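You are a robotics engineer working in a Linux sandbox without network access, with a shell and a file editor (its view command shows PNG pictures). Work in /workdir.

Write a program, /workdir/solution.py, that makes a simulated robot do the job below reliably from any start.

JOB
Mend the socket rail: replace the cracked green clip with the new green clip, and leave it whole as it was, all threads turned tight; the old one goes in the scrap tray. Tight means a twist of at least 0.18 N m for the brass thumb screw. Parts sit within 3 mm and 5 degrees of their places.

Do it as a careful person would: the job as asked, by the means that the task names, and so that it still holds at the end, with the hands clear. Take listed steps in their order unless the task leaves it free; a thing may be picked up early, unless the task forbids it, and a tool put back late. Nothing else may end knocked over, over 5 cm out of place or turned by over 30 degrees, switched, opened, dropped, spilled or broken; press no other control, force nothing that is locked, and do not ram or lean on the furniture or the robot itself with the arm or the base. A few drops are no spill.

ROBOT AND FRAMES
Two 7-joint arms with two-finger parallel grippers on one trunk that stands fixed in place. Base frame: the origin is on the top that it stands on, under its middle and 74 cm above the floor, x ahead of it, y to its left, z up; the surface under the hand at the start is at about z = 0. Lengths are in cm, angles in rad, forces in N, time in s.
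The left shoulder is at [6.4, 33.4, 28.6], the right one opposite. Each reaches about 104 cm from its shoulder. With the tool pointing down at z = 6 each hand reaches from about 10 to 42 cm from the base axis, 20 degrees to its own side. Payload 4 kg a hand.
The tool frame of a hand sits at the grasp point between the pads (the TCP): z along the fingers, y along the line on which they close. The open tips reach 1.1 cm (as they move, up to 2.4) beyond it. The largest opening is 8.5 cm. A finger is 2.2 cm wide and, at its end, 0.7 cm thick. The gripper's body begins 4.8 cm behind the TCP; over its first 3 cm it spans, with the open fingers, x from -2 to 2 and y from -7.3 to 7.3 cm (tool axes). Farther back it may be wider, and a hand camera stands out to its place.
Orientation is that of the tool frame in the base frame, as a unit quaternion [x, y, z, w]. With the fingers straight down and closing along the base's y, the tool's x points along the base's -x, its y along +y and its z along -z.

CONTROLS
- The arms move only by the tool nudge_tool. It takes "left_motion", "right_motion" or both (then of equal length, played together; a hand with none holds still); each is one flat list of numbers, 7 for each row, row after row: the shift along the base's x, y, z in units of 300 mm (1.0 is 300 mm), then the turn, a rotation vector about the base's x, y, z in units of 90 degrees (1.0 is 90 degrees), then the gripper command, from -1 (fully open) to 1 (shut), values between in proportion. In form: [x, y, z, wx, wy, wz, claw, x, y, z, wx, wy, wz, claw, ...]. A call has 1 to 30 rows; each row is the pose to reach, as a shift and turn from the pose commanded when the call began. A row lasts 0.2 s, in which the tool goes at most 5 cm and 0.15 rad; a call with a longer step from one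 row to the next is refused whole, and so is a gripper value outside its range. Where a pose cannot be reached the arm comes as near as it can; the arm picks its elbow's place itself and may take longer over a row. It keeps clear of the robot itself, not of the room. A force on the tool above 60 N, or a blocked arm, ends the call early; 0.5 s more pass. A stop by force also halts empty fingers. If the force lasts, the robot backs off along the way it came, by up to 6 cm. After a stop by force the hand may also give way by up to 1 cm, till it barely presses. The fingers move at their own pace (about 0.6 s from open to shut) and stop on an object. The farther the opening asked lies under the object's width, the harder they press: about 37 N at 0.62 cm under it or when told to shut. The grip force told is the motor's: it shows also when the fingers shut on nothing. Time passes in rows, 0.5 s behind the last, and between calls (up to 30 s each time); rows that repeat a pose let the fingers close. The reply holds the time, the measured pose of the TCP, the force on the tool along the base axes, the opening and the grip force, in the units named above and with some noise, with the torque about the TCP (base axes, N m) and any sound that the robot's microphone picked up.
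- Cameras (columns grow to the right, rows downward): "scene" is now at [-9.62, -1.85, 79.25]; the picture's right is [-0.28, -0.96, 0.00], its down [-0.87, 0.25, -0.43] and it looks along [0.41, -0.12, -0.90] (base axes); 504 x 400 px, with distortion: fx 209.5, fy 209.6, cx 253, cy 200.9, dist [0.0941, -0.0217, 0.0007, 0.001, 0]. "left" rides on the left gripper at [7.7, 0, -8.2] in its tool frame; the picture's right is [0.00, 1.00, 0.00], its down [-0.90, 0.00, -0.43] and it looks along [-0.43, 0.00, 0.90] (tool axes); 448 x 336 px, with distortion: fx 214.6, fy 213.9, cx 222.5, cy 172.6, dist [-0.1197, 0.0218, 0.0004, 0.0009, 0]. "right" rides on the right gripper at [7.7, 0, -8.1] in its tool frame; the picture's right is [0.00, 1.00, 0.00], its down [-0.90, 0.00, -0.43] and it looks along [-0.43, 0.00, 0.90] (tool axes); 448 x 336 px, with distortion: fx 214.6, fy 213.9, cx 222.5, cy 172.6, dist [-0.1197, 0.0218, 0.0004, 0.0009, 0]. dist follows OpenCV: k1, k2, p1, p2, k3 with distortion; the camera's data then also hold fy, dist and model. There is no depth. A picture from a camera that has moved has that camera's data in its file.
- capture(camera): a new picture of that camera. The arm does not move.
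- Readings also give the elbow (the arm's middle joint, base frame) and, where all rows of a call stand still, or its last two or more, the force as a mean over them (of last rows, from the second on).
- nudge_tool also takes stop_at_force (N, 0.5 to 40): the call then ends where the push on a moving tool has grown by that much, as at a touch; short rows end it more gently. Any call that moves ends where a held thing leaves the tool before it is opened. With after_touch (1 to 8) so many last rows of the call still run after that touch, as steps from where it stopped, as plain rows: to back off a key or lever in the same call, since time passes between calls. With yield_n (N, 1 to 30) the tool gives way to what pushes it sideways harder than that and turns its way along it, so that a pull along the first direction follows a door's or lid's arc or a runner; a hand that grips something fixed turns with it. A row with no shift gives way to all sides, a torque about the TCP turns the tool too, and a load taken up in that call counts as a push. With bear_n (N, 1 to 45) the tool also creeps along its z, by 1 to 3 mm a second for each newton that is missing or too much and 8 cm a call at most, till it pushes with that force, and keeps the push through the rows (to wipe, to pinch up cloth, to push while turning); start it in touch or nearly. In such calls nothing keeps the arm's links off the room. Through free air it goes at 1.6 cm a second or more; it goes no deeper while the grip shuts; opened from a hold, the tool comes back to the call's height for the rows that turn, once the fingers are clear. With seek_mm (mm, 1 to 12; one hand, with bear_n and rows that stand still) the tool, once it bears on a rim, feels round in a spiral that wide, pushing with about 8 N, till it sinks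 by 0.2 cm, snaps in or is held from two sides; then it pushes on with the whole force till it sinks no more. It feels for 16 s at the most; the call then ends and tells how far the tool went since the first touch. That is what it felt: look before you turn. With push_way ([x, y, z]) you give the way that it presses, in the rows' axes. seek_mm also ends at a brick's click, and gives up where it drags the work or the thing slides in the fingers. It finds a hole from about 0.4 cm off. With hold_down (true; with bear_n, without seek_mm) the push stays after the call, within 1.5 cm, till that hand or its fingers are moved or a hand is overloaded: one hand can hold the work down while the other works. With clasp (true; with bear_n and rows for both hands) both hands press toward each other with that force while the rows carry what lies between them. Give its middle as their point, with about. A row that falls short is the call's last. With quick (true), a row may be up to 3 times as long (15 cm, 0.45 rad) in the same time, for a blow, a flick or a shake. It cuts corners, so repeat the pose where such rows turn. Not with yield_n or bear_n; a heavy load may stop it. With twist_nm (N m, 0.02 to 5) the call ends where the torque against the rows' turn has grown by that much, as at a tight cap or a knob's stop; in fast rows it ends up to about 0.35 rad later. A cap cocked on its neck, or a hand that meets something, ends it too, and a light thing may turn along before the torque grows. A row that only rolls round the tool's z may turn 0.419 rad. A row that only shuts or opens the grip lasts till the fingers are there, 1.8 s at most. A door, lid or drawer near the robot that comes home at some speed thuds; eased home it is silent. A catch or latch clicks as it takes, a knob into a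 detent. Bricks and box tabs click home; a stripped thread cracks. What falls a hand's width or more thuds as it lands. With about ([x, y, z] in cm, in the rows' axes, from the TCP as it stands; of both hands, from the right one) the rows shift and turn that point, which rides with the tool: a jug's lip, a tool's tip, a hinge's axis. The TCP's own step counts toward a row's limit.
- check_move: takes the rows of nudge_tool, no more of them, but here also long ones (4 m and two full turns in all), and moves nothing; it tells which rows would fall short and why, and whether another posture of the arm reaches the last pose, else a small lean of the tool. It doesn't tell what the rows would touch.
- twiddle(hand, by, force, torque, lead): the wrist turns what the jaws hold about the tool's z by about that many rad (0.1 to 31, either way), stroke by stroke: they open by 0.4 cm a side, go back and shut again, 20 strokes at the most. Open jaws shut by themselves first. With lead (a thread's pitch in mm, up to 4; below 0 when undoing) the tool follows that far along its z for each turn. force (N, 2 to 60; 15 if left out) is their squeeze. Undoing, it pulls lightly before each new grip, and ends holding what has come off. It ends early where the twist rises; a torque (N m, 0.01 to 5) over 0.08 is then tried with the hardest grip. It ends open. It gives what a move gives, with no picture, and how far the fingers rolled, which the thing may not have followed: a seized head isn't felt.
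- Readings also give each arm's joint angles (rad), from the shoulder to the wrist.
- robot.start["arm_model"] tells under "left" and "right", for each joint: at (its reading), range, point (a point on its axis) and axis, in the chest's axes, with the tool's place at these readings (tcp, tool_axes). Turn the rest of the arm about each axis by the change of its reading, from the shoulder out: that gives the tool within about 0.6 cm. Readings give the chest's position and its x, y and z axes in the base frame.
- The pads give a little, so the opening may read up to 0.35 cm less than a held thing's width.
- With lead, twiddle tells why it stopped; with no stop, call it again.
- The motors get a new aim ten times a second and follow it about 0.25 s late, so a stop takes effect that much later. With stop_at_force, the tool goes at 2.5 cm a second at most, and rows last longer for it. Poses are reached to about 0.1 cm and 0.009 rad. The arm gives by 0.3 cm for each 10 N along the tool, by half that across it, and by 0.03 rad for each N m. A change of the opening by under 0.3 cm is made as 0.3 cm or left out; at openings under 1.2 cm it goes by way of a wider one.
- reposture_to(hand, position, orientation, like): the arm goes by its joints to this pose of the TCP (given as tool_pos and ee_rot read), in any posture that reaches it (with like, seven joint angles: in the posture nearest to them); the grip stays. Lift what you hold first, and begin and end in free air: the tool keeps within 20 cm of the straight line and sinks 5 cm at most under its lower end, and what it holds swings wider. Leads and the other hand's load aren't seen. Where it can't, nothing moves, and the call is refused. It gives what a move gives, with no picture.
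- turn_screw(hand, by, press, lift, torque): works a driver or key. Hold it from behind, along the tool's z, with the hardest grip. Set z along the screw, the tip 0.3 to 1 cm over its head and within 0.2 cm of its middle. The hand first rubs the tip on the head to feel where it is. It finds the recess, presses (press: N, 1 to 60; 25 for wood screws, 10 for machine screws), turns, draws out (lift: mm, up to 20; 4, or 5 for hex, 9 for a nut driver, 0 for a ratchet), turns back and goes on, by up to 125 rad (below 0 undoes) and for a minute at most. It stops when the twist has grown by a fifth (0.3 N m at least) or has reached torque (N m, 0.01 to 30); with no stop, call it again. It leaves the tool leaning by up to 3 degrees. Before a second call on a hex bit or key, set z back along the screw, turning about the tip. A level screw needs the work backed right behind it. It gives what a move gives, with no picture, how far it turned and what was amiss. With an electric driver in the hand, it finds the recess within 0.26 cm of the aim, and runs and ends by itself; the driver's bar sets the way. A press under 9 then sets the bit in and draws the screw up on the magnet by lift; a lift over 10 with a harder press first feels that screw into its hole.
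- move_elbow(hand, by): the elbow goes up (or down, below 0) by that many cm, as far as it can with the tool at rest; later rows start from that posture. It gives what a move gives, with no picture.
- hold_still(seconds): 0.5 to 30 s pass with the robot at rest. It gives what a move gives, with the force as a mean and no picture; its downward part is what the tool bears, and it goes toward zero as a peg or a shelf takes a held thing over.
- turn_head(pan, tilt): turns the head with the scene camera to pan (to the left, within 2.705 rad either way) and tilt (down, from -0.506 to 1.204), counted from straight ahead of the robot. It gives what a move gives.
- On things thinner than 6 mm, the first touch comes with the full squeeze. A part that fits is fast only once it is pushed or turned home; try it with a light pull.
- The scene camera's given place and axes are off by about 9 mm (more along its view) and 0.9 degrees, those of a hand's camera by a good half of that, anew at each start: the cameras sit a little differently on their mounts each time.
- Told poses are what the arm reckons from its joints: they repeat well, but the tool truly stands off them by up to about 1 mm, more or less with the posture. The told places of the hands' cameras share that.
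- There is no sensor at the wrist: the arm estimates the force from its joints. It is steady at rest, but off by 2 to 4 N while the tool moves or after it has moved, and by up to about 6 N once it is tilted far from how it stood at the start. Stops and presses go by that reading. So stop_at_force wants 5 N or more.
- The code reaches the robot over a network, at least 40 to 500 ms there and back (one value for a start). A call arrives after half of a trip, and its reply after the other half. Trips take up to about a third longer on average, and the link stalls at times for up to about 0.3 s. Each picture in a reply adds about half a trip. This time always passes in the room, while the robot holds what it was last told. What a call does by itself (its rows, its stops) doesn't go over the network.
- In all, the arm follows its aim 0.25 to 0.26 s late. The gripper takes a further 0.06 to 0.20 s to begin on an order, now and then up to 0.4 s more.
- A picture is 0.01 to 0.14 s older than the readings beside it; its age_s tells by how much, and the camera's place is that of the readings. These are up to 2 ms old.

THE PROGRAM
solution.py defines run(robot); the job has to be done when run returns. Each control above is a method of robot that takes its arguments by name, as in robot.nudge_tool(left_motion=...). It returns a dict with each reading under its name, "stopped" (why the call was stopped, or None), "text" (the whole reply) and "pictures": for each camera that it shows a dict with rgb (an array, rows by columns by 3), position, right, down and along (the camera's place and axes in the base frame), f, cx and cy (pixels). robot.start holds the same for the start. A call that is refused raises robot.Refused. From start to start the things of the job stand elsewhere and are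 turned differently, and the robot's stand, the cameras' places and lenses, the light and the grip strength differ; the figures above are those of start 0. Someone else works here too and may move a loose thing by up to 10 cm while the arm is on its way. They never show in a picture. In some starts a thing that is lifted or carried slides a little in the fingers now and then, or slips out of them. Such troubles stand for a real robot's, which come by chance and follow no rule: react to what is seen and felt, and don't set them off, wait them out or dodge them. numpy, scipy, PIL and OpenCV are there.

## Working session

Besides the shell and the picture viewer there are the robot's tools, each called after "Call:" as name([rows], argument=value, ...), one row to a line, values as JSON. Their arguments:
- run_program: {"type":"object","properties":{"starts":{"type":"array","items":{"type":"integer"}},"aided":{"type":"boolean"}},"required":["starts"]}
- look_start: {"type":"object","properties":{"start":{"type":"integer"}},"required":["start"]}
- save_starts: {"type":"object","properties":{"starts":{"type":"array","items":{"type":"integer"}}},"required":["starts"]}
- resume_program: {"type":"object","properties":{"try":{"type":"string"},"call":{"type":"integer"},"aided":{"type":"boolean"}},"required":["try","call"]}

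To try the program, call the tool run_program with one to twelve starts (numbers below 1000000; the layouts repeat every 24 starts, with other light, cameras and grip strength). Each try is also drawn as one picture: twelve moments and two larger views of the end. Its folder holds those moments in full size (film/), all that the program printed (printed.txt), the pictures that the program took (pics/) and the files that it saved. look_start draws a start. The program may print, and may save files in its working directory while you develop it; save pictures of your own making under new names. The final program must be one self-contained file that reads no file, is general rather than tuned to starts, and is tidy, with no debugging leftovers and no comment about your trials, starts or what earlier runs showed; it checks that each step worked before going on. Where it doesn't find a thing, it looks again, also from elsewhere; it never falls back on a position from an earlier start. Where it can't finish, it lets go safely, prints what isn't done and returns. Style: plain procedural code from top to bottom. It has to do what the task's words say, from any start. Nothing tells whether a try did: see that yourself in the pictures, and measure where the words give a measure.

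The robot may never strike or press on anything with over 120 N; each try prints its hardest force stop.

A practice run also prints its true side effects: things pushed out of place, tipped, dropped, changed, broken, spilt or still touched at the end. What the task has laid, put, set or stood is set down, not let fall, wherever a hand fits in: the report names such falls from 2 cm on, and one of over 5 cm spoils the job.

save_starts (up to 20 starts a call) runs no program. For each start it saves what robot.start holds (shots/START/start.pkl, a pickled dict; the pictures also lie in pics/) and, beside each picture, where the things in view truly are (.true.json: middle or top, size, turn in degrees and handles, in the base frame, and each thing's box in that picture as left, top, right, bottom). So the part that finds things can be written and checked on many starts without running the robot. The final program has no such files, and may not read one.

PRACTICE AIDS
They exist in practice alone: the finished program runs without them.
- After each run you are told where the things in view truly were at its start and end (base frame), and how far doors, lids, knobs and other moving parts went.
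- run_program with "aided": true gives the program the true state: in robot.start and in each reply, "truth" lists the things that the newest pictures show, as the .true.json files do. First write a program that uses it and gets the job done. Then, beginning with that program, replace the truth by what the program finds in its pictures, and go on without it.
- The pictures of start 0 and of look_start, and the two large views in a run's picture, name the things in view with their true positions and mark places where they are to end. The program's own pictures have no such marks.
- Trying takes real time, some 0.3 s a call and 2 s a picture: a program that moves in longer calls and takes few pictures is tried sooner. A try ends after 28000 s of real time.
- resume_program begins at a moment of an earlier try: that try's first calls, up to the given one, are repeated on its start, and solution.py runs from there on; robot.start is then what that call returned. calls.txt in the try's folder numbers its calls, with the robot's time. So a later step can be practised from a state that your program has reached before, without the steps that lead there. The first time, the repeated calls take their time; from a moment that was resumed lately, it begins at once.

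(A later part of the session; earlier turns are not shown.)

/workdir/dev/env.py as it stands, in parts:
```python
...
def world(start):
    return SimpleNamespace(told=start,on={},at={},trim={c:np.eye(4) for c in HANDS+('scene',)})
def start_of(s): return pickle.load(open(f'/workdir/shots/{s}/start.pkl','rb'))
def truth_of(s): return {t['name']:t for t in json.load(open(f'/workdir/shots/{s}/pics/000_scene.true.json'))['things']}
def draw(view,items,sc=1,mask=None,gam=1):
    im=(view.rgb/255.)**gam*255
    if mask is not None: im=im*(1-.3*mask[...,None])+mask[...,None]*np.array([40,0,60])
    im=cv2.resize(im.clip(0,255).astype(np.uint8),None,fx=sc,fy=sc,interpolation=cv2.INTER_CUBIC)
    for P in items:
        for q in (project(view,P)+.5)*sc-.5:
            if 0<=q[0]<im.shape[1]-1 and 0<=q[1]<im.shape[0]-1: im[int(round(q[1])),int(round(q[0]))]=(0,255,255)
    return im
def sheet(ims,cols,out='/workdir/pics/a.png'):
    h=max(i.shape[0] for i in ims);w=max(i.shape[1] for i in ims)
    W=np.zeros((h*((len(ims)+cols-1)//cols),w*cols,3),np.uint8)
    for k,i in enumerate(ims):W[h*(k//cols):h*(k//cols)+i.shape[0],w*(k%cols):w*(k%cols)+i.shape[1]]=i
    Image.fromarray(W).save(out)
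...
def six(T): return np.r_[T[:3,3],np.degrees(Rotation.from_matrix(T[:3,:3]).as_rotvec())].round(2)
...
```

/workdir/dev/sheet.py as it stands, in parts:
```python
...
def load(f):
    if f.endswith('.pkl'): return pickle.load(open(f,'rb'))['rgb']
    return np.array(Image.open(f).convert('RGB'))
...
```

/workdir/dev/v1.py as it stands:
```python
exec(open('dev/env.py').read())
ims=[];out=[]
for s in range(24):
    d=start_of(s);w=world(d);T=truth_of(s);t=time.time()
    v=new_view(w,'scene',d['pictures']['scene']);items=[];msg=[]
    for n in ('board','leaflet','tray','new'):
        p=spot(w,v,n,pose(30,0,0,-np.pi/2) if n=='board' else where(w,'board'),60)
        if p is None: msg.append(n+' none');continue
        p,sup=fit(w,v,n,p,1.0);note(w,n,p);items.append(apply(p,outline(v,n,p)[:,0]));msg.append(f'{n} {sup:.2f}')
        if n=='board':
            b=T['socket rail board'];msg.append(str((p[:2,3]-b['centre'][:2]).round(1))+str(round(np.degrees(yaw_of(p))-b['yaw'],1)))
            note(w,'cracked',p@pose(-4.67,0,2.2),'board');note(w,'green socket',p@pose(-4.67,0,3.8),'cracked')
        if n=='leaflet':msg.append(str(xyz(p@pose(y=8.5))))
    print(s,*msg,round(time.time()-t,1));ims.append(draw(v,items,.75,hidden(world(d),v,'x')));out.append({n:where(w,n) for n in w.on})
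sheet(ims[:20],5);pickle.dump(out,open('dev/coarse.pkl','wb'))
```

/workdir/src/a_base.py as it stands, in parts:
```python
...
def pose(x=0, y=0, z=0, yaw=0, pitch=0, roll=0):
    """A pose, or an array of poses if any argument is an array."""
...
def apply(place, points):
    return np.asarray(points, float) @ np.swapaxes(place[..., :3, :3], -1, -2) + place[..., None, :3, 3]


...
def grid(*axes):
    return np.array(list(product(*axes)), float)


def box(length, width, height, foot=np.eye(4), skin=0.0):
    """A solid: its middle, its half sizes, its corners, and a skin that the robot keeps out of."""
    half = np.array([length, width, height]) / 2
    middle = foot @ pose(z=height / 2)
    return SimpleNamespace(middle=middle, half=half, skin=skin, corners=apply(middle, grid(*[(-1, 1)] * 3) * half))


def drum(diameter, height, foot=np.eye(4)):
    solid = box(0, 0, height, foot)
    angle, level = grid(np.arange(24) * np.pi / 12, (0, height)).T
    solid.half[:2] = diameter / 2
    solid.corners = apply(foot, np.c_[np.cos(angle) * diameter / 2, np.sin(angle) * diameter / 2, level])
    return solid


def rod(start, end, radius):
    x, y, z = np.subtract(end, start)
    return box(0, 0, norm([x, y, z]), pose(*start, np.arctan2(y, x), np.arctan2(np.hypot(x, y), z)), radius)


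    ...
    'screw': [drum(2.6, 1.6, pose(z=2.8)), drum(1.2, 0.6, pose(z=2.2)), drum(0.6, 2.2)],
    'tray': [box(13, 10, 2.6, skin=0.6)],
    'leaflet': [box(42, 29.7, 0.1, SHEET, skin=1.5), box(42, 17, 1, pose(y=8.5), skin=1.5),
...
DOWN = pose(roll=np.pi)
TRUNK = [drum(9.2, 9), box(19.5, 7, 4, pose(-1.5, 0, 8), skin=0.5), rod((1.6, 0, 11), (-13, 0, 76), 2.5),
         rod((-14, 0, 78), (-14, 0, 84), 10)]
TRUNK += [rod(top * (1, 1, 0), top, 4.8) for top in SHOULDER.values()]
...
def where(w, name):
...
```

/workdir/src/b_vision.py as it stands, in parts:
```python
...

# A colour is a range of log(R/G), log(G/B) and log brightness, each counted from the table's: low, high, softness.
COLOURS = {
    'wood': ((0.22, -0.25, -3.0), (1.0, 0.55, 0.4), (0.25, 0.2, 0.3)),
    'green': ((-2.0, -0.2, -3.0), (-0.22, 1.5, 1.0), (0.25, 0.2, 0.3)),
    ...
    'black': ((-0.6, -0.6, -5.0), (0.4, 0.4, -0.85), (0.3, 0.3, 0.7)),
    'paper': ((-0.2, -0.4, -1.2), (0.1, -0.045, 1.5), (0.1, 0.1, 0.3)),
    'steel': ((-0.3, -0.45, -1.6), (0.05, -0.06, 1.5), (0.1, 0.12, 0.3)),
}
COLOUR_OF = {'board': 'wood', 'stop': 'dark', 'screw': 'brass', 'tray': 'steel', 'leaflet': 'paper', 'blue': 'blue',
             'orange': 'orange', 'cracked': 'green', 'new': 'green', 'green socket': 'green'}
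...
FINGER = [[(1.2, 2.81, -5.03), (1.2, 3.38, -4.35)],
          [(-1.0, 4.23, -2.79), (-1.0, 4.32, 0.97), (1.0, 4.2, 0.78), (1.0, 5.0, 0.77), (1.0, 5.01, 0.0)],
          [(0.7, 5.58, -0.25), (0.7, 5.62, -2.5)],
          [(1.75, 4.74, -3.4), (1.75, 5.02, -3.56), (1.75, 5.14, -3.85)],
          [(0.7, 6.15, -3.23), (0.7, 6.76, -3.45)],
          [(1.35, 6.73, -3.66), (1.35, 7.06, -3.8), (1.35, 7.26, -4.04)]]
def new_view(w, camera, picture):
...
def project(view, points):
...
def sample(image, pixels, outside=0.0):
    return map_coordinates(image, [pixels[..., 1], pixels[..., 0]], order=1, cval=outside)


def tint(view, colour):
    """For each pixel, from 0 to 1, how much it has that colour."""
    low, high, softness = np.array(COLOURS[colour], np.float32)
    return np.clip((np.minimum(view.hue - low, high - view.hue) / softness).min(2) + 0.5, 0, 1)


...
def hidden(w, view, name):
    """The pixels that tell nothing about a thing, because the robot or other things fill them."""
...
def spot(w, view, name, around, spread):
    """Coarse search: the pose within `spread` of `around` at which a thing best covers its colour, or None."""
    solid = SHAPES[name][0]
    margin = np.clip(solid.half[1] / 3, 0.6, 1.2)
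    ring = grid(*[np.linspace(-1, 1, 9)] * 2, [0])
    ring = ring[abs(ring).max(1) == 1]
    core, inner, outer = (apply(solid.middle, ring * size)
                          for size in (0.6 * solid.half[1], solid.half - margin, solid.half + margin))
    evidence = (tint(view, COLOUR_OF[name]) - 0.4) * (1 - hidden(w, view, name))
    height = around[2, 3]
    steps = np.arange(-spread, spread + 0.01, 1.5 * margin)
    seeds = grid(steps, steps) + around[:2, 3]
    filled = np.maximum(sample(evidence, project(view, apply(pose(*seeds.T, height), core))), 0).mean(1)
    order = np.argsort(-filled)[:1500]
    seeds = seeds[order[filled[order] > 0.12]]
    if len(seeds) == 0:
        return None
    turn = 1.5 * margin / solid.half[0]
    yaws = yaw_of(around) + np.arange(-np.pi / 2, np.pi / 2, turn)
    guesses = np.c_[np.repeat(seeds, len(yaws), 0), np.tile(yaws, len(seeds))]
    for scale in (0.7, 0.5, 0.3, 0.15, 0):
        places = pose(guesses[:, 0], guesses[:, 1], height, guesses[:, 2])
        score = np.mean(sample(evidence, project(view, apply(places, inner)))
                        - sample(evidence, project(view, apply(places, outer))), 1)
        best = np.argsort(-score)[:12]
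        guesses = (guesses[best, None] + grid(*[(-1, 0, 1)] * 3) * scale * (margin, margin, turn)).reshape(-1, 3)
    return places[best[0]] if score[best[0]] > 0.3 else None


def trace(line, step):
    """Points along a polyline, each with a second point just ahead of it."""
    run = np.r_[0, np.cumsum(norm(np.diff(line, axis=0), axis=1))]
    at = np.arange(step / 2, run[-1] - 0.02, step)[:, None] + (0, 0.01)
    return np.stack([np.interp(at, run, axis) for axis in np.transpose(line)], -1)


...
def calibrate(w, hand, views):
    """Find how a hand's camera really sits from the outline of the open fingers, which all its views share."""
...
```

View /workdir/pics/a.png

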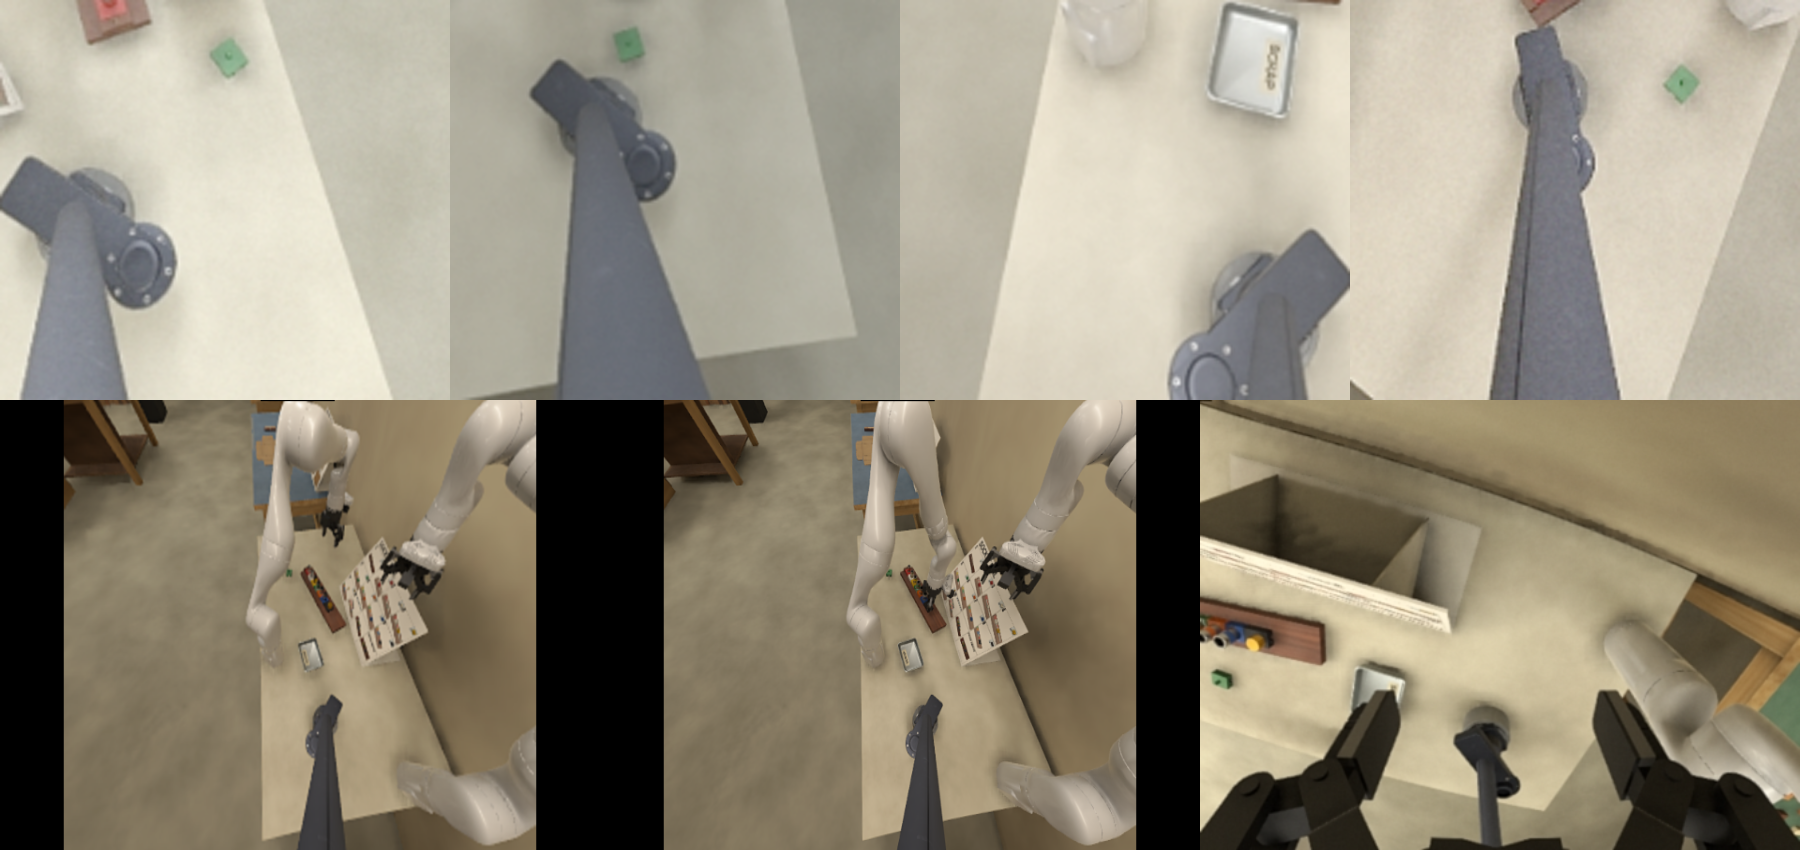

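```bash
cd /workdir; cat > dev/v0.py <<'E'
exec(open('dev/env.py').read())
for s in range(0,24,3):
    d=start_of(s);w=world(d);T=truth_of(s);v=new_view(w,'scene',d['pictures']['scene']);b=T['socket rail board'];B=pose(*b['centre'][:2],0,np.radians(b['yaw']))
    px=project(v,apply(B,grid(np.arange(12,17),(-1,0,1),[2.2])));t=tint(v,'wood');h=hidden(w,v,'board')
    print(s,[round(float(np.median(sample(v.hue[...,k],px))),2) for k in range(3)],sample(t,px).mean(),sample(h,px).mean(),h.mean(),np.percentile(v.hue[(v.hue[...,0]>.15)&(v.hue[...,0]<.3)&(v.hue[...,1]>.2)],[10,50,90],axis=0).T.round(2).tolist())
E
python dev/v0.py
```

```text
0 [0.34, 0.11, -0.98] 0.95531386 1.0 0.911746 [[0.16, 0.19, 0.23], [0.25, 0.31, 0.39], [-1.12, -0.7, -0.39]]
3 [0.33, 0.1, -0.61] 0.93985665 1.0 0.87868553 [[0.18, 0.23, 0.29], [0.24, 0.33, 0.42], [-1.64, -0.99, -0.57]]
6 [0.24, 0.02, -0.57] 0.4305748 1.0 0.9865278 [[0.16, 0.19, 0.22], [0.25, 0.3, 0.41], [-1.22, -0.6, -0.3]]
9 [0.33, 0.11, -0.72] 0.932723 1.0 0.4330357 [[0.18, 0.24, 0.29], [0.24, 0.34, 0.42], [-1.39, -0.78, -0.5]]
12 [0.24, 0.04, -0.47] 0.55642116 1.0 0.8144444 [[0.16, 0.18, 0.22], [0.21, 0.28, 0.39], [-1.21, -0.73, -0.4]]
15 [0.32, 0.08, -0.8] 0.8863209 1.0 0.9907986 [[0.18, 0.21, 0.24], [0.25, 0.33, 0.37], [-0.86, -0.65, -0.42]]
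18 [0.28, 0.06, -0.63] 0.74753314 1.0 0.88319445 [[0.17, 0.19, 0.21], [0.24, 0.29, 0.34], [-0.84, -0.53, -0.36]]
21 [0.27, 0.05, -0.66] 0.6692391 1.0 0.8219444 [[0.16, 0.18, 0.21], [0.24, 0.28, 0.36], [-1.06, -0.52, -0.32]]
```

```bash
cd /workdir; python - <<'E'
import re
a=open('src/a_base.py').read()
a=a.replace("""TRUNK = [drum(9.2, 9), box(19.5, 7, 4, pose(-1.5, 0, 8), skin=0.5), rod((1.6, 0, 11), (-13, 0, 76), 2.5),
         rod((-14, 0, 78), (-14, 0, 84), 10)]""","""HEAD = rod((-14, 0, 74), (-14, 0, 84), 10)
TRUNK = [drum(9.2, 9), box(19.5, 7, 4, pose(-1.5, 0, 8), skin=0.5), rod((1.6, 0, 11), (-10.5, 0, 65), 2.5)]""")
open('src/a_base.py','w').write(a)
b=open('src/b_vision.py').read()
b=b.replace("'wood': ((0.22, -0.25, -3.0), (1.0, 0.55, 0.4), (0.25, 0.2, 0.3)),","'wood': ((0.12, -0.25, -3.0), (1.0, 0.34, 0.4), (0.16, 0.2, 0.3)),")
open('src/b_vision.py','w').write(b)
E
python dev/v1.py
```

```text
0 board 1.00 [-1.6  0. ]-0.5 leaflet 0.61 [42.63, -3.27, 0.0, -46.0] tray 0.48 new 1.00 0.6
1 board 0.92 [0.4 0.1]-0.2 leaflet 0.40 [51.42, -10.46, 0.0, -48.61] tray none new 0.98 0.6
2 board 0.92 [1.8 0.8]0.9 leaflet none tray 0.56 new 0.99 0.5
3 board 0.95 [1.6 1.1]-0.2 leaflet 0.73 [49.91, 5.76, 0.0, -135.97] tray 0.38 new 0.93 0.5
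4 board 0.95 [ 0.2 -1. ]-0.2 leaflet 0.72 [43.2, -12.77, 0.0, -50.49] tray 0.55 new 0.97 0.7
5 board 1.00 [-0.1 -0.3]0.5 leaflet none tray 0.55 new 0.99 0.5
6 board 0.99 [-2.5 -2.1]-0.4 leaflet 0.39 [54.24, -15.79, 0.0, -34.7] tray 0.92 new 0.99 0.6
7 board 1.00 [ 0.5 -0.1]0.6 leaflet 0.80 [50.03, -6.19, 0.0, -43.97] tray 0.31 new 0.99 0.5
8 board 0.96 [-0.4  1.7]-1.1 leaflet none tray 0.46 new none 0.4
9 board 0.96 [-1.5  0.8]-0.7 leaflet 0.47 [109.97, 88.44, 0.0, -45.7] tray 0.43 new 0.85 0.5
10 board 1.00 [ 0.4 -0. ]0.8 leaflet 0.57 [54.67, -12.1, 0.0, -35.77] tray 0.40 new 0.99 0.5
11 board 1.00 [1.6 0.2]0.1 leaflet 0.64 [40.38, 3.95, 0.0, -45.82] tray 0.45 new 0.99 0.6
12 board 0.99 [ 0.3 -0.7]0.8 leaflet 0.53 [51.82, -7.78, 0.0, -46.71] tray none new 0.99 0.5
13 board 0.97 [0.3 0.6]0.2 leaflet 0.44 [48.67, 7.37, 0.0, -122.94] tray 0.53 new none 0.5
14 board 0.97 [0.6 2.1]0.4 leaflet 0.79 [50.67, 19.81, 0.0, -88.17] tray 0.47 new none 0.4
15 board 0.96 [ 1.  -0.5]0.4 leaflet 0.48 [-23.1, -20.72, 0.0, -86.82] tray 0.38 new 0.99 0.5
16 board 0.96 [-0.3 -0.6]0.6 leaflet none tray 0.64 new none 0.4
17 board 1.00 [ 0.6 -1.3]0.1 leaflet 0.56 [44.09, -6.76, 0.0, -45.61] tray 0.51 new 1.00 0.6
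18 board 0.98 [ 0.7 -1.4]-0.2 leaflet 0.83 [51.7, 15.48, 0.0, -91.62] tray 0.53 new none 0.5
19 board 1.00 [ 1.  -0.6]-0.1 leaflet 0.67 [36.5, -2.41, 0.0, -62.39] tray 0.48 new 0.98 0.7
20 board 0.90 [1.8 2.1]0.9 leaflet 0.62 [38.31, -4.54, 0.0, -25.62] tray 0.64 new 0.98 0.6
21 board 0.90 [-2.4 -0.2]0.6 leaflet 0.69 [45.06, -8.12, 0.0, -49.8] tray 0.45 new 1.00 0.6
22 board 0.92 [2.  0.4]-0.7 leaflet none tray 0.53 new 1.00 0.4
23 board 0.96 [ 1.1 -0.1]0.4 leaflet 0.51 [59.24, -17.16, 0.0, -40.21] tray 0.64 new 0.99 0.6
```

View /workdir/pics/a.png

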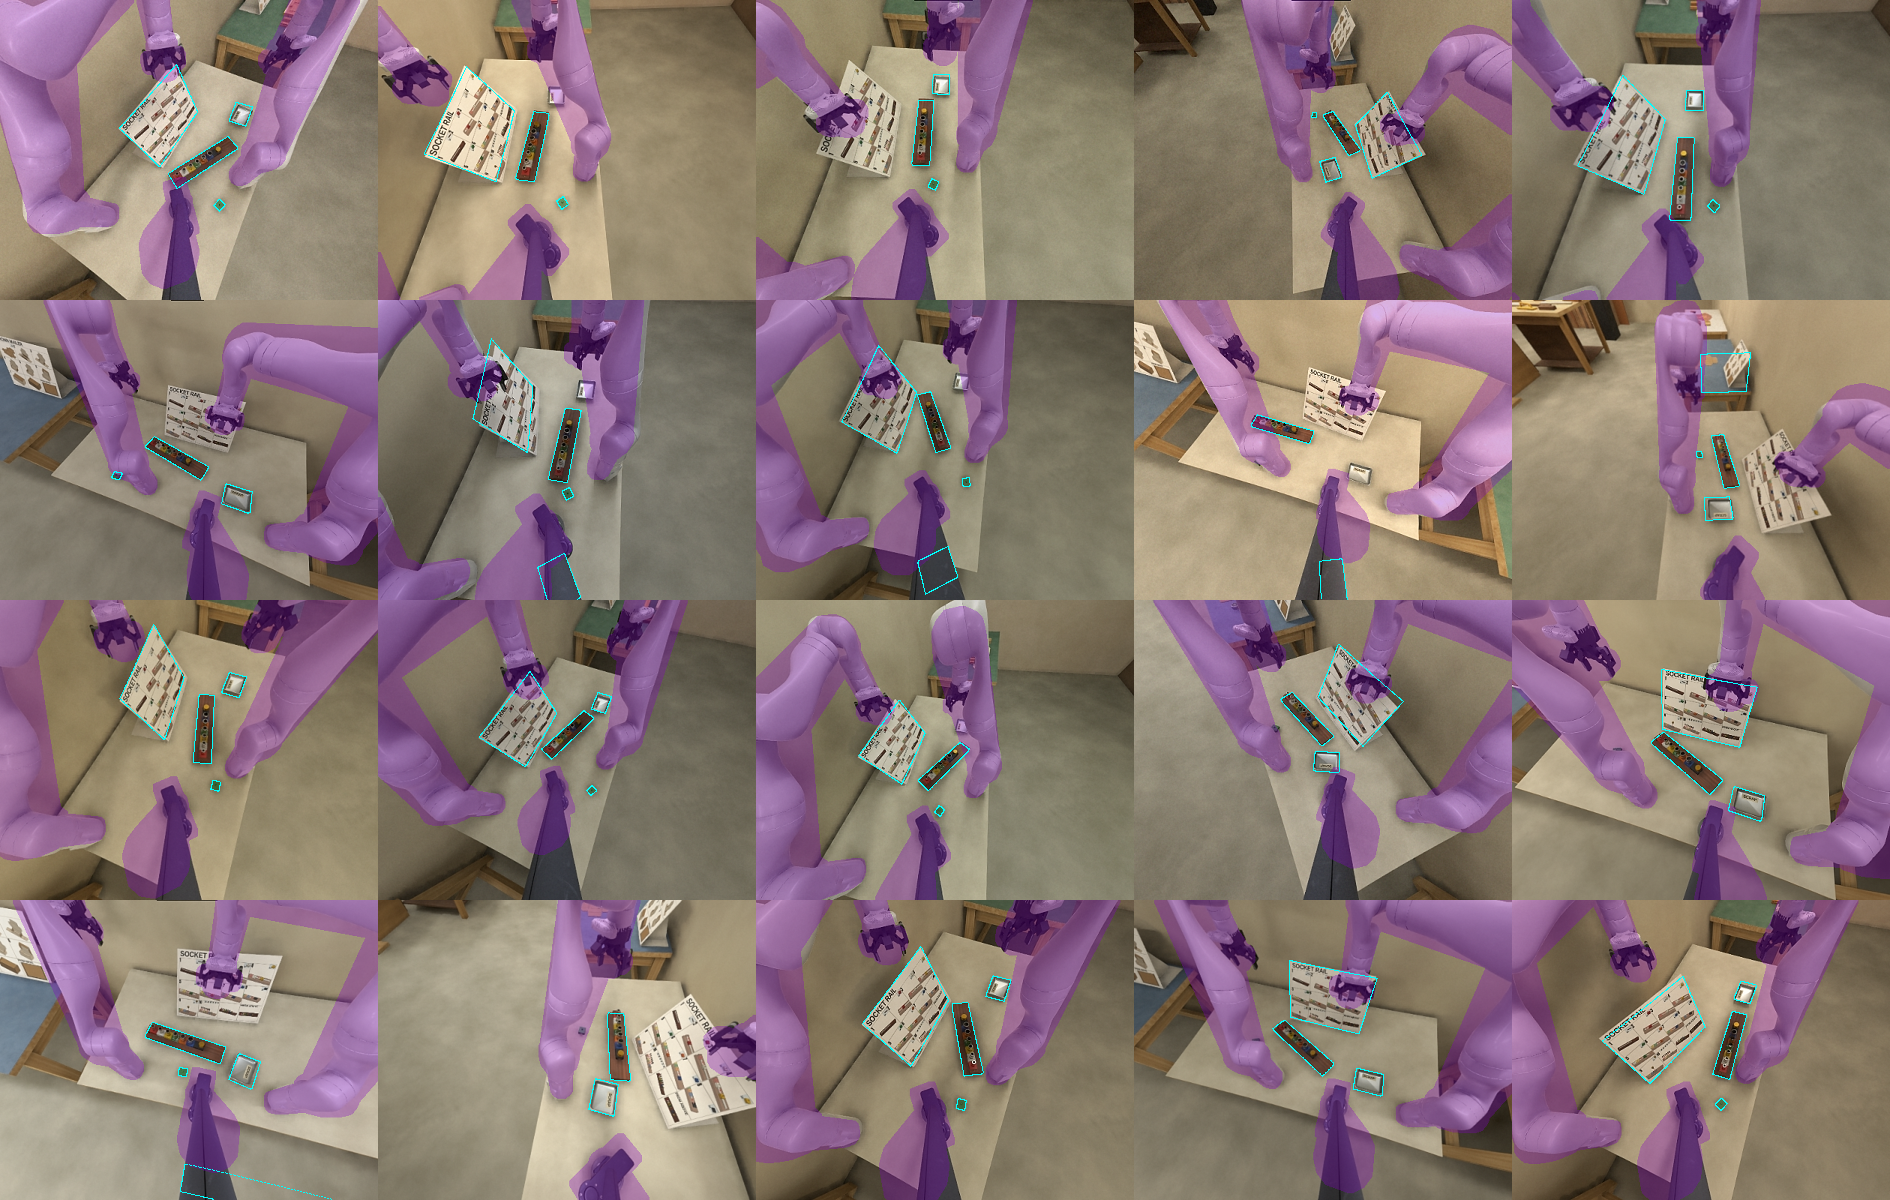

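```bash
cd /workdir; cat > dev/v0.py <<'E'
exec(open('dev/env.py').read())
C=pickle.load(open('dev/coarse.pkl','rb'))
for s in (0,3,4,10,11,13,14,17,18,19,20,21):
    d=start_of(s);w=world(d);v=new_view(w,'scene',d['pictures']['scene'])
    f=lambda P:np.array([np.median(sample(v.hue[...,k],project(v,P))) for k in range(3)]).round(2)
    L=C[s]['leaflet'];T=C[s]['tray']
    print(s,'paper',f(apply(L@SHEET,grid(range(-19,20),range(-13,14),[0]))),'low',f(apply(L@SHEET,grid(range(-19,20),[-14],[0]))),'tab',f(apply(L,grid(range(-19,20),[-1.5],[0]))),'tray',f(apply(T,grid(range(-5,6),(-4,4),[2]))),f(apply(T,grid(range(-3,4),range(-2,3),[0]))),'tab',f(apply(T,grid(range(-5,6),(-8,8),[0]))),'mast',f(np.array([[0,0,18.],[-1,0,22]])))
ims=[]
for s in (2,4,13,14,22,10):
  for h in HANDS:
    d=start_of(s);w=world(d);v=new_view(w,h,d['pictures'][h])
    if 'tray' not in C[s]:continue
    c=project(v,C[s]['tray'][:3,3]).astype(int)
    if 50<c[0]<400 and 50<c[1]<200: ims.append(cv2.resize(v.rgb[c[1]-50:c[1]+50,c[0]-50:c[0]+50].astype(np.uint8),None,fx=3,fy=3,interpolation=cv2.INTER_CUBIC))
sheet(ims,5)
E
python dev/v0.py; grep -h -i "tray" start0/pics/*.json | head -3
```

```text
0 paper [ 0.   -0.05  0.1 ] low [ 0.   -0.05  0.11] tab [ 0.   -0.02 -0.04] tray [-0.04 -0.04 -0.29] [-0.06 -0.13  0.17] tab [ 0.    0.   -0.07] mast [-0.08 -0.25 -0.95]
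3 paper [-0.   -0.06  0.14] low [-0.   -0.06  0.19] tab [ 0.01  0.02 -0.01] tray [-0.04 -0.03 -0.29] [-0.04 -0.08  0.05] tab [0.   0.01 0.08] mast [-0.01 -0.18 -0.91]
4 paper [-0.01 -0.07  0.24] low [-0.   -0.06  0.23] tab [-0.   -0.01  0.09] tray [-0.05 -0.08 -0.14] [-0.05 -0.12  0.47] tab [-0.   -0.01  0.22] mast [-0.06 -0.24 -0.89]
10 paper [-0.01 -0.06  0.18] low [ 0.03 -0.05 -0.02] tab [ 0.   -0.06  0.15] tray [-0.04 -0.08 -0.31] [-0.05 -0.13  0.22] tab [ 0.01 -0.01  0.02] mast [-0.03 -0.21 -1.02]
11 paper [-0.   -0.06  0.21] low [-0.   -0.06  0.26] tab [-0.   -0.02  0.1 ] tray [-0.05 -0.08 -0.19] [-0.07 -0.13  0.53] tab [ 0.   -0.    0.11] mast [-0.05 -0.18 -0.72]
13 paper [ 0.   -0.05  0.06] low [ 0.02 -0.06  0.09] tab [ 0.02 -0.05  0.03] tray [-0.05 -0.1  -0.27] [-0.04 -0.08 -0.03] tab [ 0.    0.01 -0.11] mast [-0.05 -0.19 -0.98]
14 paper [-0.   -0.05  0.06] low [-0.   -0.05  0.04] tab [ 0.01  0.03 -0.17] tray [-0.04 -0.05 -0.41] [-0.05 -0.08 -0.04] tab [-0.    0.01 -0.11] mast [-0.08 -0.22 -0.65]
17 paper [-0.   -0.07  0.22] low [ 0.   -0.07  0.15] tab [-0.   -0.05  0.08] tray [-0.04 -0.06 -0.35] [-0.05 -0.12  0.28] tab [0.   0.   0.04] mast [-0.04 -0.19 -1.08]
18 paper [-0.   -0.06  0.08] low [ 0.   -0.05  0.05] tab [ 0.01  0.01 -0.14] tray [-0.04 -0.06 -0.34] [-0.05 -0.09  0.11] tab [0.   0.01 0.03] mast [-0.05 -0.18 -0.87]
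19 paper [-0.01 -0.07  0.21] low [-0.01 -0.07  0.16] tab [0.   0.01 0.  ] tray [-0.03 -0.04 -0.29] [-0.07 -0.14  0.51] tab [ 0.   -0.    0.15] mast [-0.03 -0.18 -0.81]
20 paper [-0.   -0.06  0.25] low [ 0.   -0.06  0.19] tab [ 0.   -0.02  0.  ] tray [-0.03 -0.06 -0.07] [-0.03 -0.13  0.38] tab [ 0.   -0.01 -0.  ] mast [-0.06 -0.19 -0.68]
21 paper [-0.   -0.07  0.22] low [-0.   -0.07  0.25] tab [ 0.   -0.01  0.03] tray [-0.07 -0.25 -0.58] [-0.07 -0.25 -0.58] tab [0. 0. 0.] mast [-0.07 -0.23 -1.08]
```

View /workdir/pics/a.png

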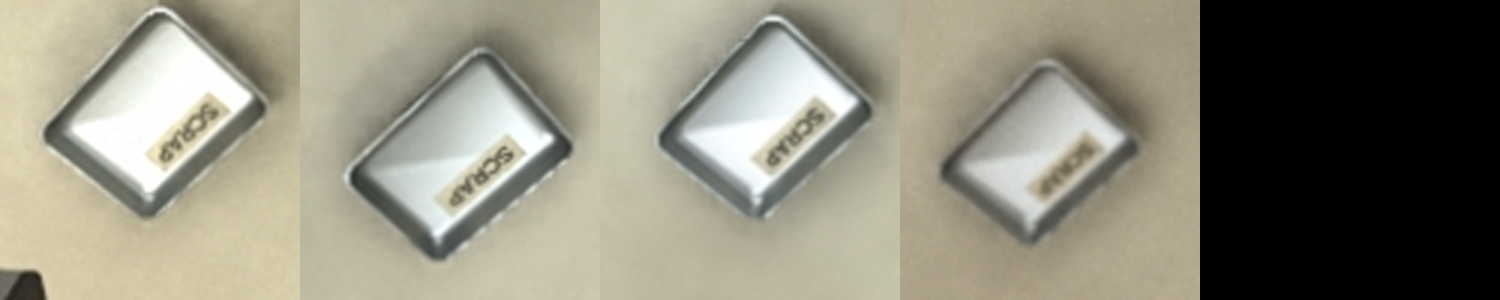

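```bash
cd /workdir; cat > dev/v0.py <<'E'
exec(open('dev/env.py').read())
obs=[]
for s in range(24):
    d=start_of(s);w=world(d);v=new_view(w,'scene',d['pictures']['scene']);m=(v.hue[...,1]<-.12)&(v.hue[...,2]<-.4)
    n,lab,st,_=cv2.connectedComponentsWithStats(m.astype(np.uint8));q=project(v,np.array([0,0,14.])).astype(int)
    k=lab[q[1],q[0]]
    if k==0:continue
    for r in range(q[1]+55,399,8):
        c=np.flatnonzero(lab[r]==k)
        if len(c):obs.append((v,r,c.min(),c.max()))
def res(x):
    z=np.linspace(11,76,200);P=np.c_[1.6+x[0]*(z-11),0*z,z];o=[]
    for v,r,a,b in obs:
        px=project(v,P);i=np.argmax(px[:,1]>r);t=(r-px[i-1,1])/(px[i,1]-px[i-1,1]);Q=P[i-1]+t*(P[i]-P[i-1]);e=project(v,Q+np.outer([-1,1],v.eye[:3,0])*x[1])[:,0]
        o+=[e[0]-a,e[1]-b]
    return np.array(o)
r=least_squares(res,[-.27,1.8],loss='cauchy',f_scale=3);print(r.x,np.median(abs(r.fun)))
E
python dev/v0.py
```

```text
[-0.30415779  1.53981711] 6.09309804636483
```

```bash
cd /workdir; python - <<'E'
a=open('src/a_base.py').read()
a=a.replace("""HEAD = rod((-14, 0, 74), (-14, 0, 84), 10)
TRUNK = [drum(9.2, 9), box(19.5, 7, 4, pose(-1.5, 0, 8), skin=0.5), rod((1.6, 0, 11), (-10.5, 0, 65), 2.5)]""","""HEAD = rod((-16, 0, 74), (-16, 0, 84), 10)
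MAST = np.linspace((1.6, 0, 11), (-17, 0, 72), 5)
TRUNK = [drum(9.2, 9), box(19.5, 7, 4, pose(-1.5, 0, 8), skin=0.5)]
TRUNK += [rod(low, high, 2.5) for low, high in zip(MAST, MAST[1:])]""")
a=a.replace("'tray': [box(13, 10, 2.6, skin=0.6)],","'tray': [box(13, 10, 0.4, pose(z=2.2), skin=0.6), box(12, 9, 2.2, skin=0.6)],")
open('src/a_base.py','w').write(a)
b=open('src/b_vision.py').read()
b=b.replace("'paper': ((-0.2, -0.4, -1.2), (0.1, -0.045, 1.5), (0.1, 0.1, 0.3)),","'paper': ((-0.1, -0.2, -0.7), (0.1, -0.02, 1.5), (0.1, 0.09, 0.3)),")
b=b.replace("'steel': ((-0.3, -0.45, -1.6), (0.05, -0.06, 1.5), (0.1, 0.12, 0.3)),","'steel': ((-0.16, -0.28, -1.6), (-0.012, -0.015, 1.5), (0.06, 0.1, 0.3)),")
b=b.replace("margin = np.clip(solid.half[1] / 3, 0.6, 1.2)","margin = np.clip(solid.half[1] / 3, 0.7, 1.0)")
b=b.replace("    evidence = (tint(view, COLOUR_OF[name]) - 0.4) * (1 - hidden(w, view, name))","    colour = cv2.morphologyEx(tint(view, COLOUR_OF[name]), cv2.MORPH_CLOSE, np.ones((5, 5)))\n    evidence = (colour - 0.5) * (1 - hidden(w, view, name))")
b=b.replace("    seeds = grid(steps, steps) + around[:2, 3]\n","    seeds = grid(steps, steps)\n    seeds = seeds[norm(seeds, axis=1) < spread] + around[:2, 3]\n")
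b=b.replace("score[best[0]] > 0.3 else None","score[best[0]] > 0.25 else None")
open('src/b_vision.py','w').write(b)
E
sed -i "s/,60)/,65 if n=='board' else 50)/" dev/v1.py; python dev/v1.py
```

```text
0 board 1.00 [-1.6  0. ]-0.5 leaflet 0.62 [42.58, -3.27, 0.0, -45.83] tray 0.80 new 1.00 0.8
1 board 0.92 [0.4 0.1]-0.2 leaflet 0.49 [51.48, -10.44, 0.0, -48.24] tray none new 0.98 0.6
2 board 0.92 [1.8 0.8]0.9 leaflet 0.68 [45.47, -7.41, 0.0, -42.02] tray 0.93 new 0.99 0.6
3 board 0.95 [1.6 1.1]-0.2 leaflet 0.76 [49.89, 5.78, 0.0, -135.91] tray 0.76 new 0.93 0.6
4 board 0.95 [ 0.2 -1. ]-0.2 leaflet 0.75 [43.19, -12.75, 0.0, -50.34] tray 0.93 new 0.97 0.7
5 board 1.00 [-0.1 -0.3]0.5 leaflet 0.80 [48.52, 18.01, 0.0, -88.56] tray 0.68 new 0.99 0.7
6 board 0.99 [-2.5 -2.1]-0.4 leaflet 0.57 [49.06, -17.36, 0.0, -33.0] tray 0.93 new 0.99 0.7
7 board 1.00 [ 0.5 -0.1]0.6 leaflet 0.82 [50.04, -6.19, 0.0, -44.05] tray 0.86 new 0.99 0.6
8 board 0.96 [-0.4  1.7]-1.1 leaflet 0.76 [47.84, 10.59, 0.0, -98.03] tray none new none 0.5
9 board 0.96 [-1.5  0.8]-0.6 leaflet 0.75 [41.6, 5.07, 0.0, -136.56] tray 0.84 new 0.86 0.6
10 board 1.00 [ 0.4 -0. ]0.8 leaflet 0.57 [54.68, -12.12, 0.0, -35.72] tray 0.94 new 0.99 0.7
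11 board 1.00 [1.6 0.2]0.1 leaflet 0.64 [40.45, 3.97, 0.0, -46.05] tray 0.85 new 0.99 0.7
12 board 0.99 [ 0.3 -0.7]0.8 leaflet 0.55 [51.93, -7.72, 0.0, -46.75] tray none new 0.99 0.6
13 board 0.97 [0.3 0.6]0.3 leaflet 0.70 [45.29, 8.46, 0.0, -129.32] tray 0.73 new none 0.7
14 board 0.97 [0.6 2.1]0.4 leaflet 0.81 [50.66, 19.81, 0.0, -88.18] tray 0.60 new none 0.6
15 board 0.96 [ 1.  -0.5]0.4 leaflet 0.81 [49.88, -0.03, 0.0, -83.84] tray 0.73 new 0.99 0.6
16 board 0.96 [-0.3 -0.6]0.6 leaflet 0.64 [46.25, 8.09, 0.0, -119.92] tray 0.94 new none 0.6
17 board 1.00 [ 0.6 -1.3]0.1 leaflet 0.56 [44.14, -6.81, 0.0, -45.62] tray 0.91 new 1.00 0.8
18 board 0.98 [ 0.7 -1.4]-0.2 leaflet 0.86 [51.66, 15.49, 0.0, -91.64] tray 0.70 new none 0.7
19 board 1.00 [ 1.  -0.6]-0.1 leaflet 0.68 [36.49, -2.42, 0.0, -62.37] tray 0.84 new 0.98 0.8
20 board 0.90 [1.8 2.1]0.9 leaflet 0.63 [38.33, -4.54, 0.0, -25.63] tray 0.79 new 0.98 0.7
21 board 0.90 [-2.4 -0.2]0.6 leaflet 0.69 [45.06, -8.12, 0.0, -49.79] tray 0.85 new 1.00 0.6
22 board 0.92 [2.  0.4]-0.7 leaflet 0.66 [51.1, -10.19, 0.0, -40.42] tray 0.98 new 1.00 0.7
23 board 0.96 [ 1.1 -0.1]0.4 leaflet 0.50 [59.28, -17.19, 0.0, -40.38] tray 0.99 new 0.99 0.6
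```

View /workdir/pics/a.png

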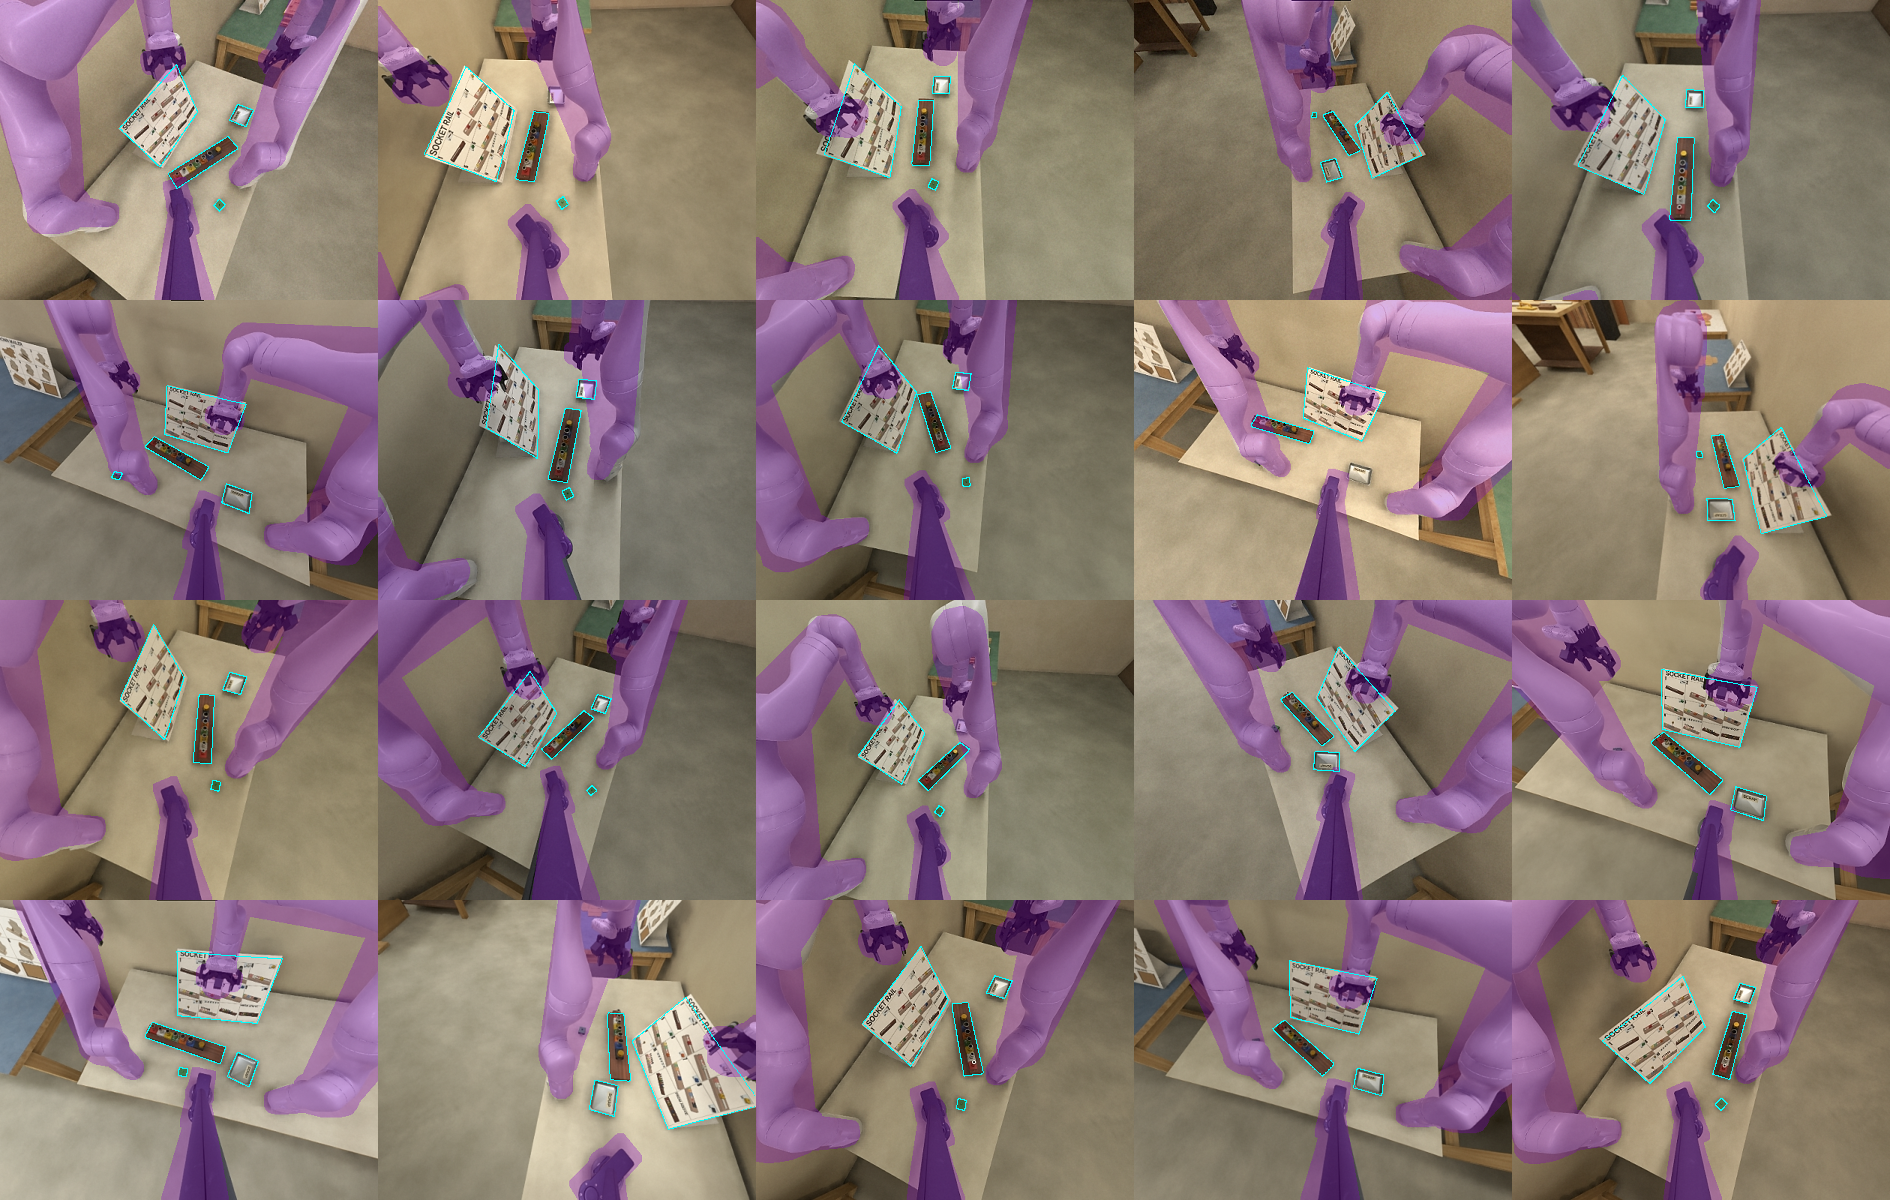

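```bash
cd /workdir; python - <<'E'
b=open('src/b_vision.py').read()
i=b.index('# A colour is');j=b.index('COLOUR_OF')
b=b[:i]+'''# A colour is one or more ranges (low, high, softness) of log(R/G), log(G/B) and log brightness, less the table's.
COLOURS = {
    'wood': [((0.12, -0.25, -3.0), (1.0, 0.34, 0.4), (0.16, 0.2, 0.3))],
    'green': [((-2.0, -0.2, -3.0), (-0.18, 1.5, 1.0), (0.2, 0.2, 0.3))],
    'blue': [((-2.0, -2.5, -3.0), (0.1, -0.3, 1.0), (0.2, 0.3, 0.3))],
    'orange': [((0.25, 0.34, -3.0), (2.0, 2.5, 1.0), (0.2, 0.25, 0.3))],
    'brass': [((-0.2, 0.4, -3.0), (0.62, 3.5, 1.0), (0.2, 0.3, 0.3))],
    'dark': [((-0.35, -0.5, -5.0), (0.14, 0.4, -0.55), (0.2, 0.2, 0.4))],
    'black': [((-0.6, -0.6, -5.0), (0.4, 0.4, -0.85), (0.3, 0.3, 0.7))],
    'paper': [((-0.1, -0.2, -0.7), (0.1, -0.02, 1.5), (0.1, 0.09, 0.3))],
    'steel': [((-0.16, -0.28, -1.6), (-0.012, -0.015, 1.5), (0.06, 0.1, 0.3)),
              ((-0.16, -0.28, -1.6), (0.03, 0.04, 0.0), (0.06, 0.1, 0.8))],
}
'''+b[j:]
b=b.replace("""    low, high, softness = np.array(COLOURS[colour], np.float32)
    return np.clip((np.minimum(view.hue - low, high - view.hue) / softness).min(2) + 0.5, 0, 1)
""","""    return np.mean([np.clip((np.minimum(view.hue - low, high - view.hue) / softness).min(2) + 0.5, 0, 1)
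                    for low, high, softness in np.array(COLOURS[colour], np.float32)], 0)
""")
open('src/b_vision.py','w').write(b)
E
python dev/v1.py | grep -o "tray.*" | tr '\n' ';'; python - <<'E'
import pickle,numpy as np
C=pickle.load(open('/workdir/dev/coarse.pkl','rb'));L=pickle.load(open('/workdir/dev/layouts.pkl','rb'))
print([round(float(np.linalg.norm(c['tray'][:2,3]-l['tray'])),1) if 'tray' in c else None for c,l in zip(C,L)])
E
cat > dev/v2.py <<'E'
exec(open('dev/env.py').read())
ims=[];X=[];S=[]
for s in range(24):
  for h in HANDS:
    d=start_of(s);w=world(d);v=new_view(w,h,d['pictures'][h]);sup=calibrate(w,h,[v]);X.append(six(w.trim[h]));S.append(round(float(sup),2))
    v=new_view(w,h,d['pictures'][h]);ims.append(draw(v,[apply(where(w,h),trace(np.array(l)*(1,k,1),.08)[:,0]) for l in FINGER for k in(1,-1)],1,gam=.6)[195:])
print(S);print(np.mean(X,0).round(2),np.std(X,0).round(2),X[18],six(pickle.load(open('dev/cal9.pkl','rb'))[0]));sheet([ims[i] for i in np.argsort(S)[:16]],4)
E
python dev/v2.py
```

```text
tray 0.90 new 1.00 0.7;tray none new 0.99 0.6;tray 0.83 new 1.00 0.6;tray 0.78 new 0.97 0.6;tray 0.70 new 0.99 0.7;tray 0.68 new 1.00 0.6;tray none new 1.00 0.5;tray none new 1.00 0.5;tray none new none 0.5;tray 0.65 new 0.91 0.6;tray 0.89 new 1.00 0.7;tray 0.75 new 1.00 0.7;tray none new 1.00 0.6;tray 0.79 new none 0.6;tray 0.50 new none 0.7;tray 0.75 new 1.00 0.6;tray 0.87 new none 0.7;tray 0.73 new 1.00 0.7;tray 0.72 new none 0.6;tray 0.76 new 0.99 0.7;tray none new 0.99 0.7;tray none new 1.00 0.6;tray 0.85 new 1.00 0.6;tray 0.71 new 1.00 0.6;[0.2, None, 0.4, 0.5, 0.5, 0.3, None, None, None, 0.4, 0.7, 0.2, None, 0.3, 0.9, 0.1, 0.3, 0.3, 0.6, 0.2, None, None, 0.2, 0.2]
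[0.84, 0.44, 0.95, 0.74, 0.74, 0.77, 0.92, 0.86, 0.93, 0.68, 0.85, 0.89, 0.93, 0.88, 0.83, 0.77, 0.87, 0.89, 0.97, 0.86, 0.83, 0.79, 0.85, 0.62, 0.83, 0.78, 0.89, 0.87, 0.85, 0.89, 0.85, 0.85, 0.88, 0.82, 0.84, 0.8, 0.84, 0.86, 0.83, 0.77, 0.89, 0.73, 0.81, 0.74, 0.82, 0.77, 0.84, 0.68]
[ 0.03 -0.02 -0.11  0.    0.27 -0.11] [0.29 0.29 0.62 0.37 0.62 0.38] [-0.04  0.15  0.52 -0.4  -0.87  0.7 ] [-0.12  0.16  0.56 -0.45 -0.62  0.11]
```

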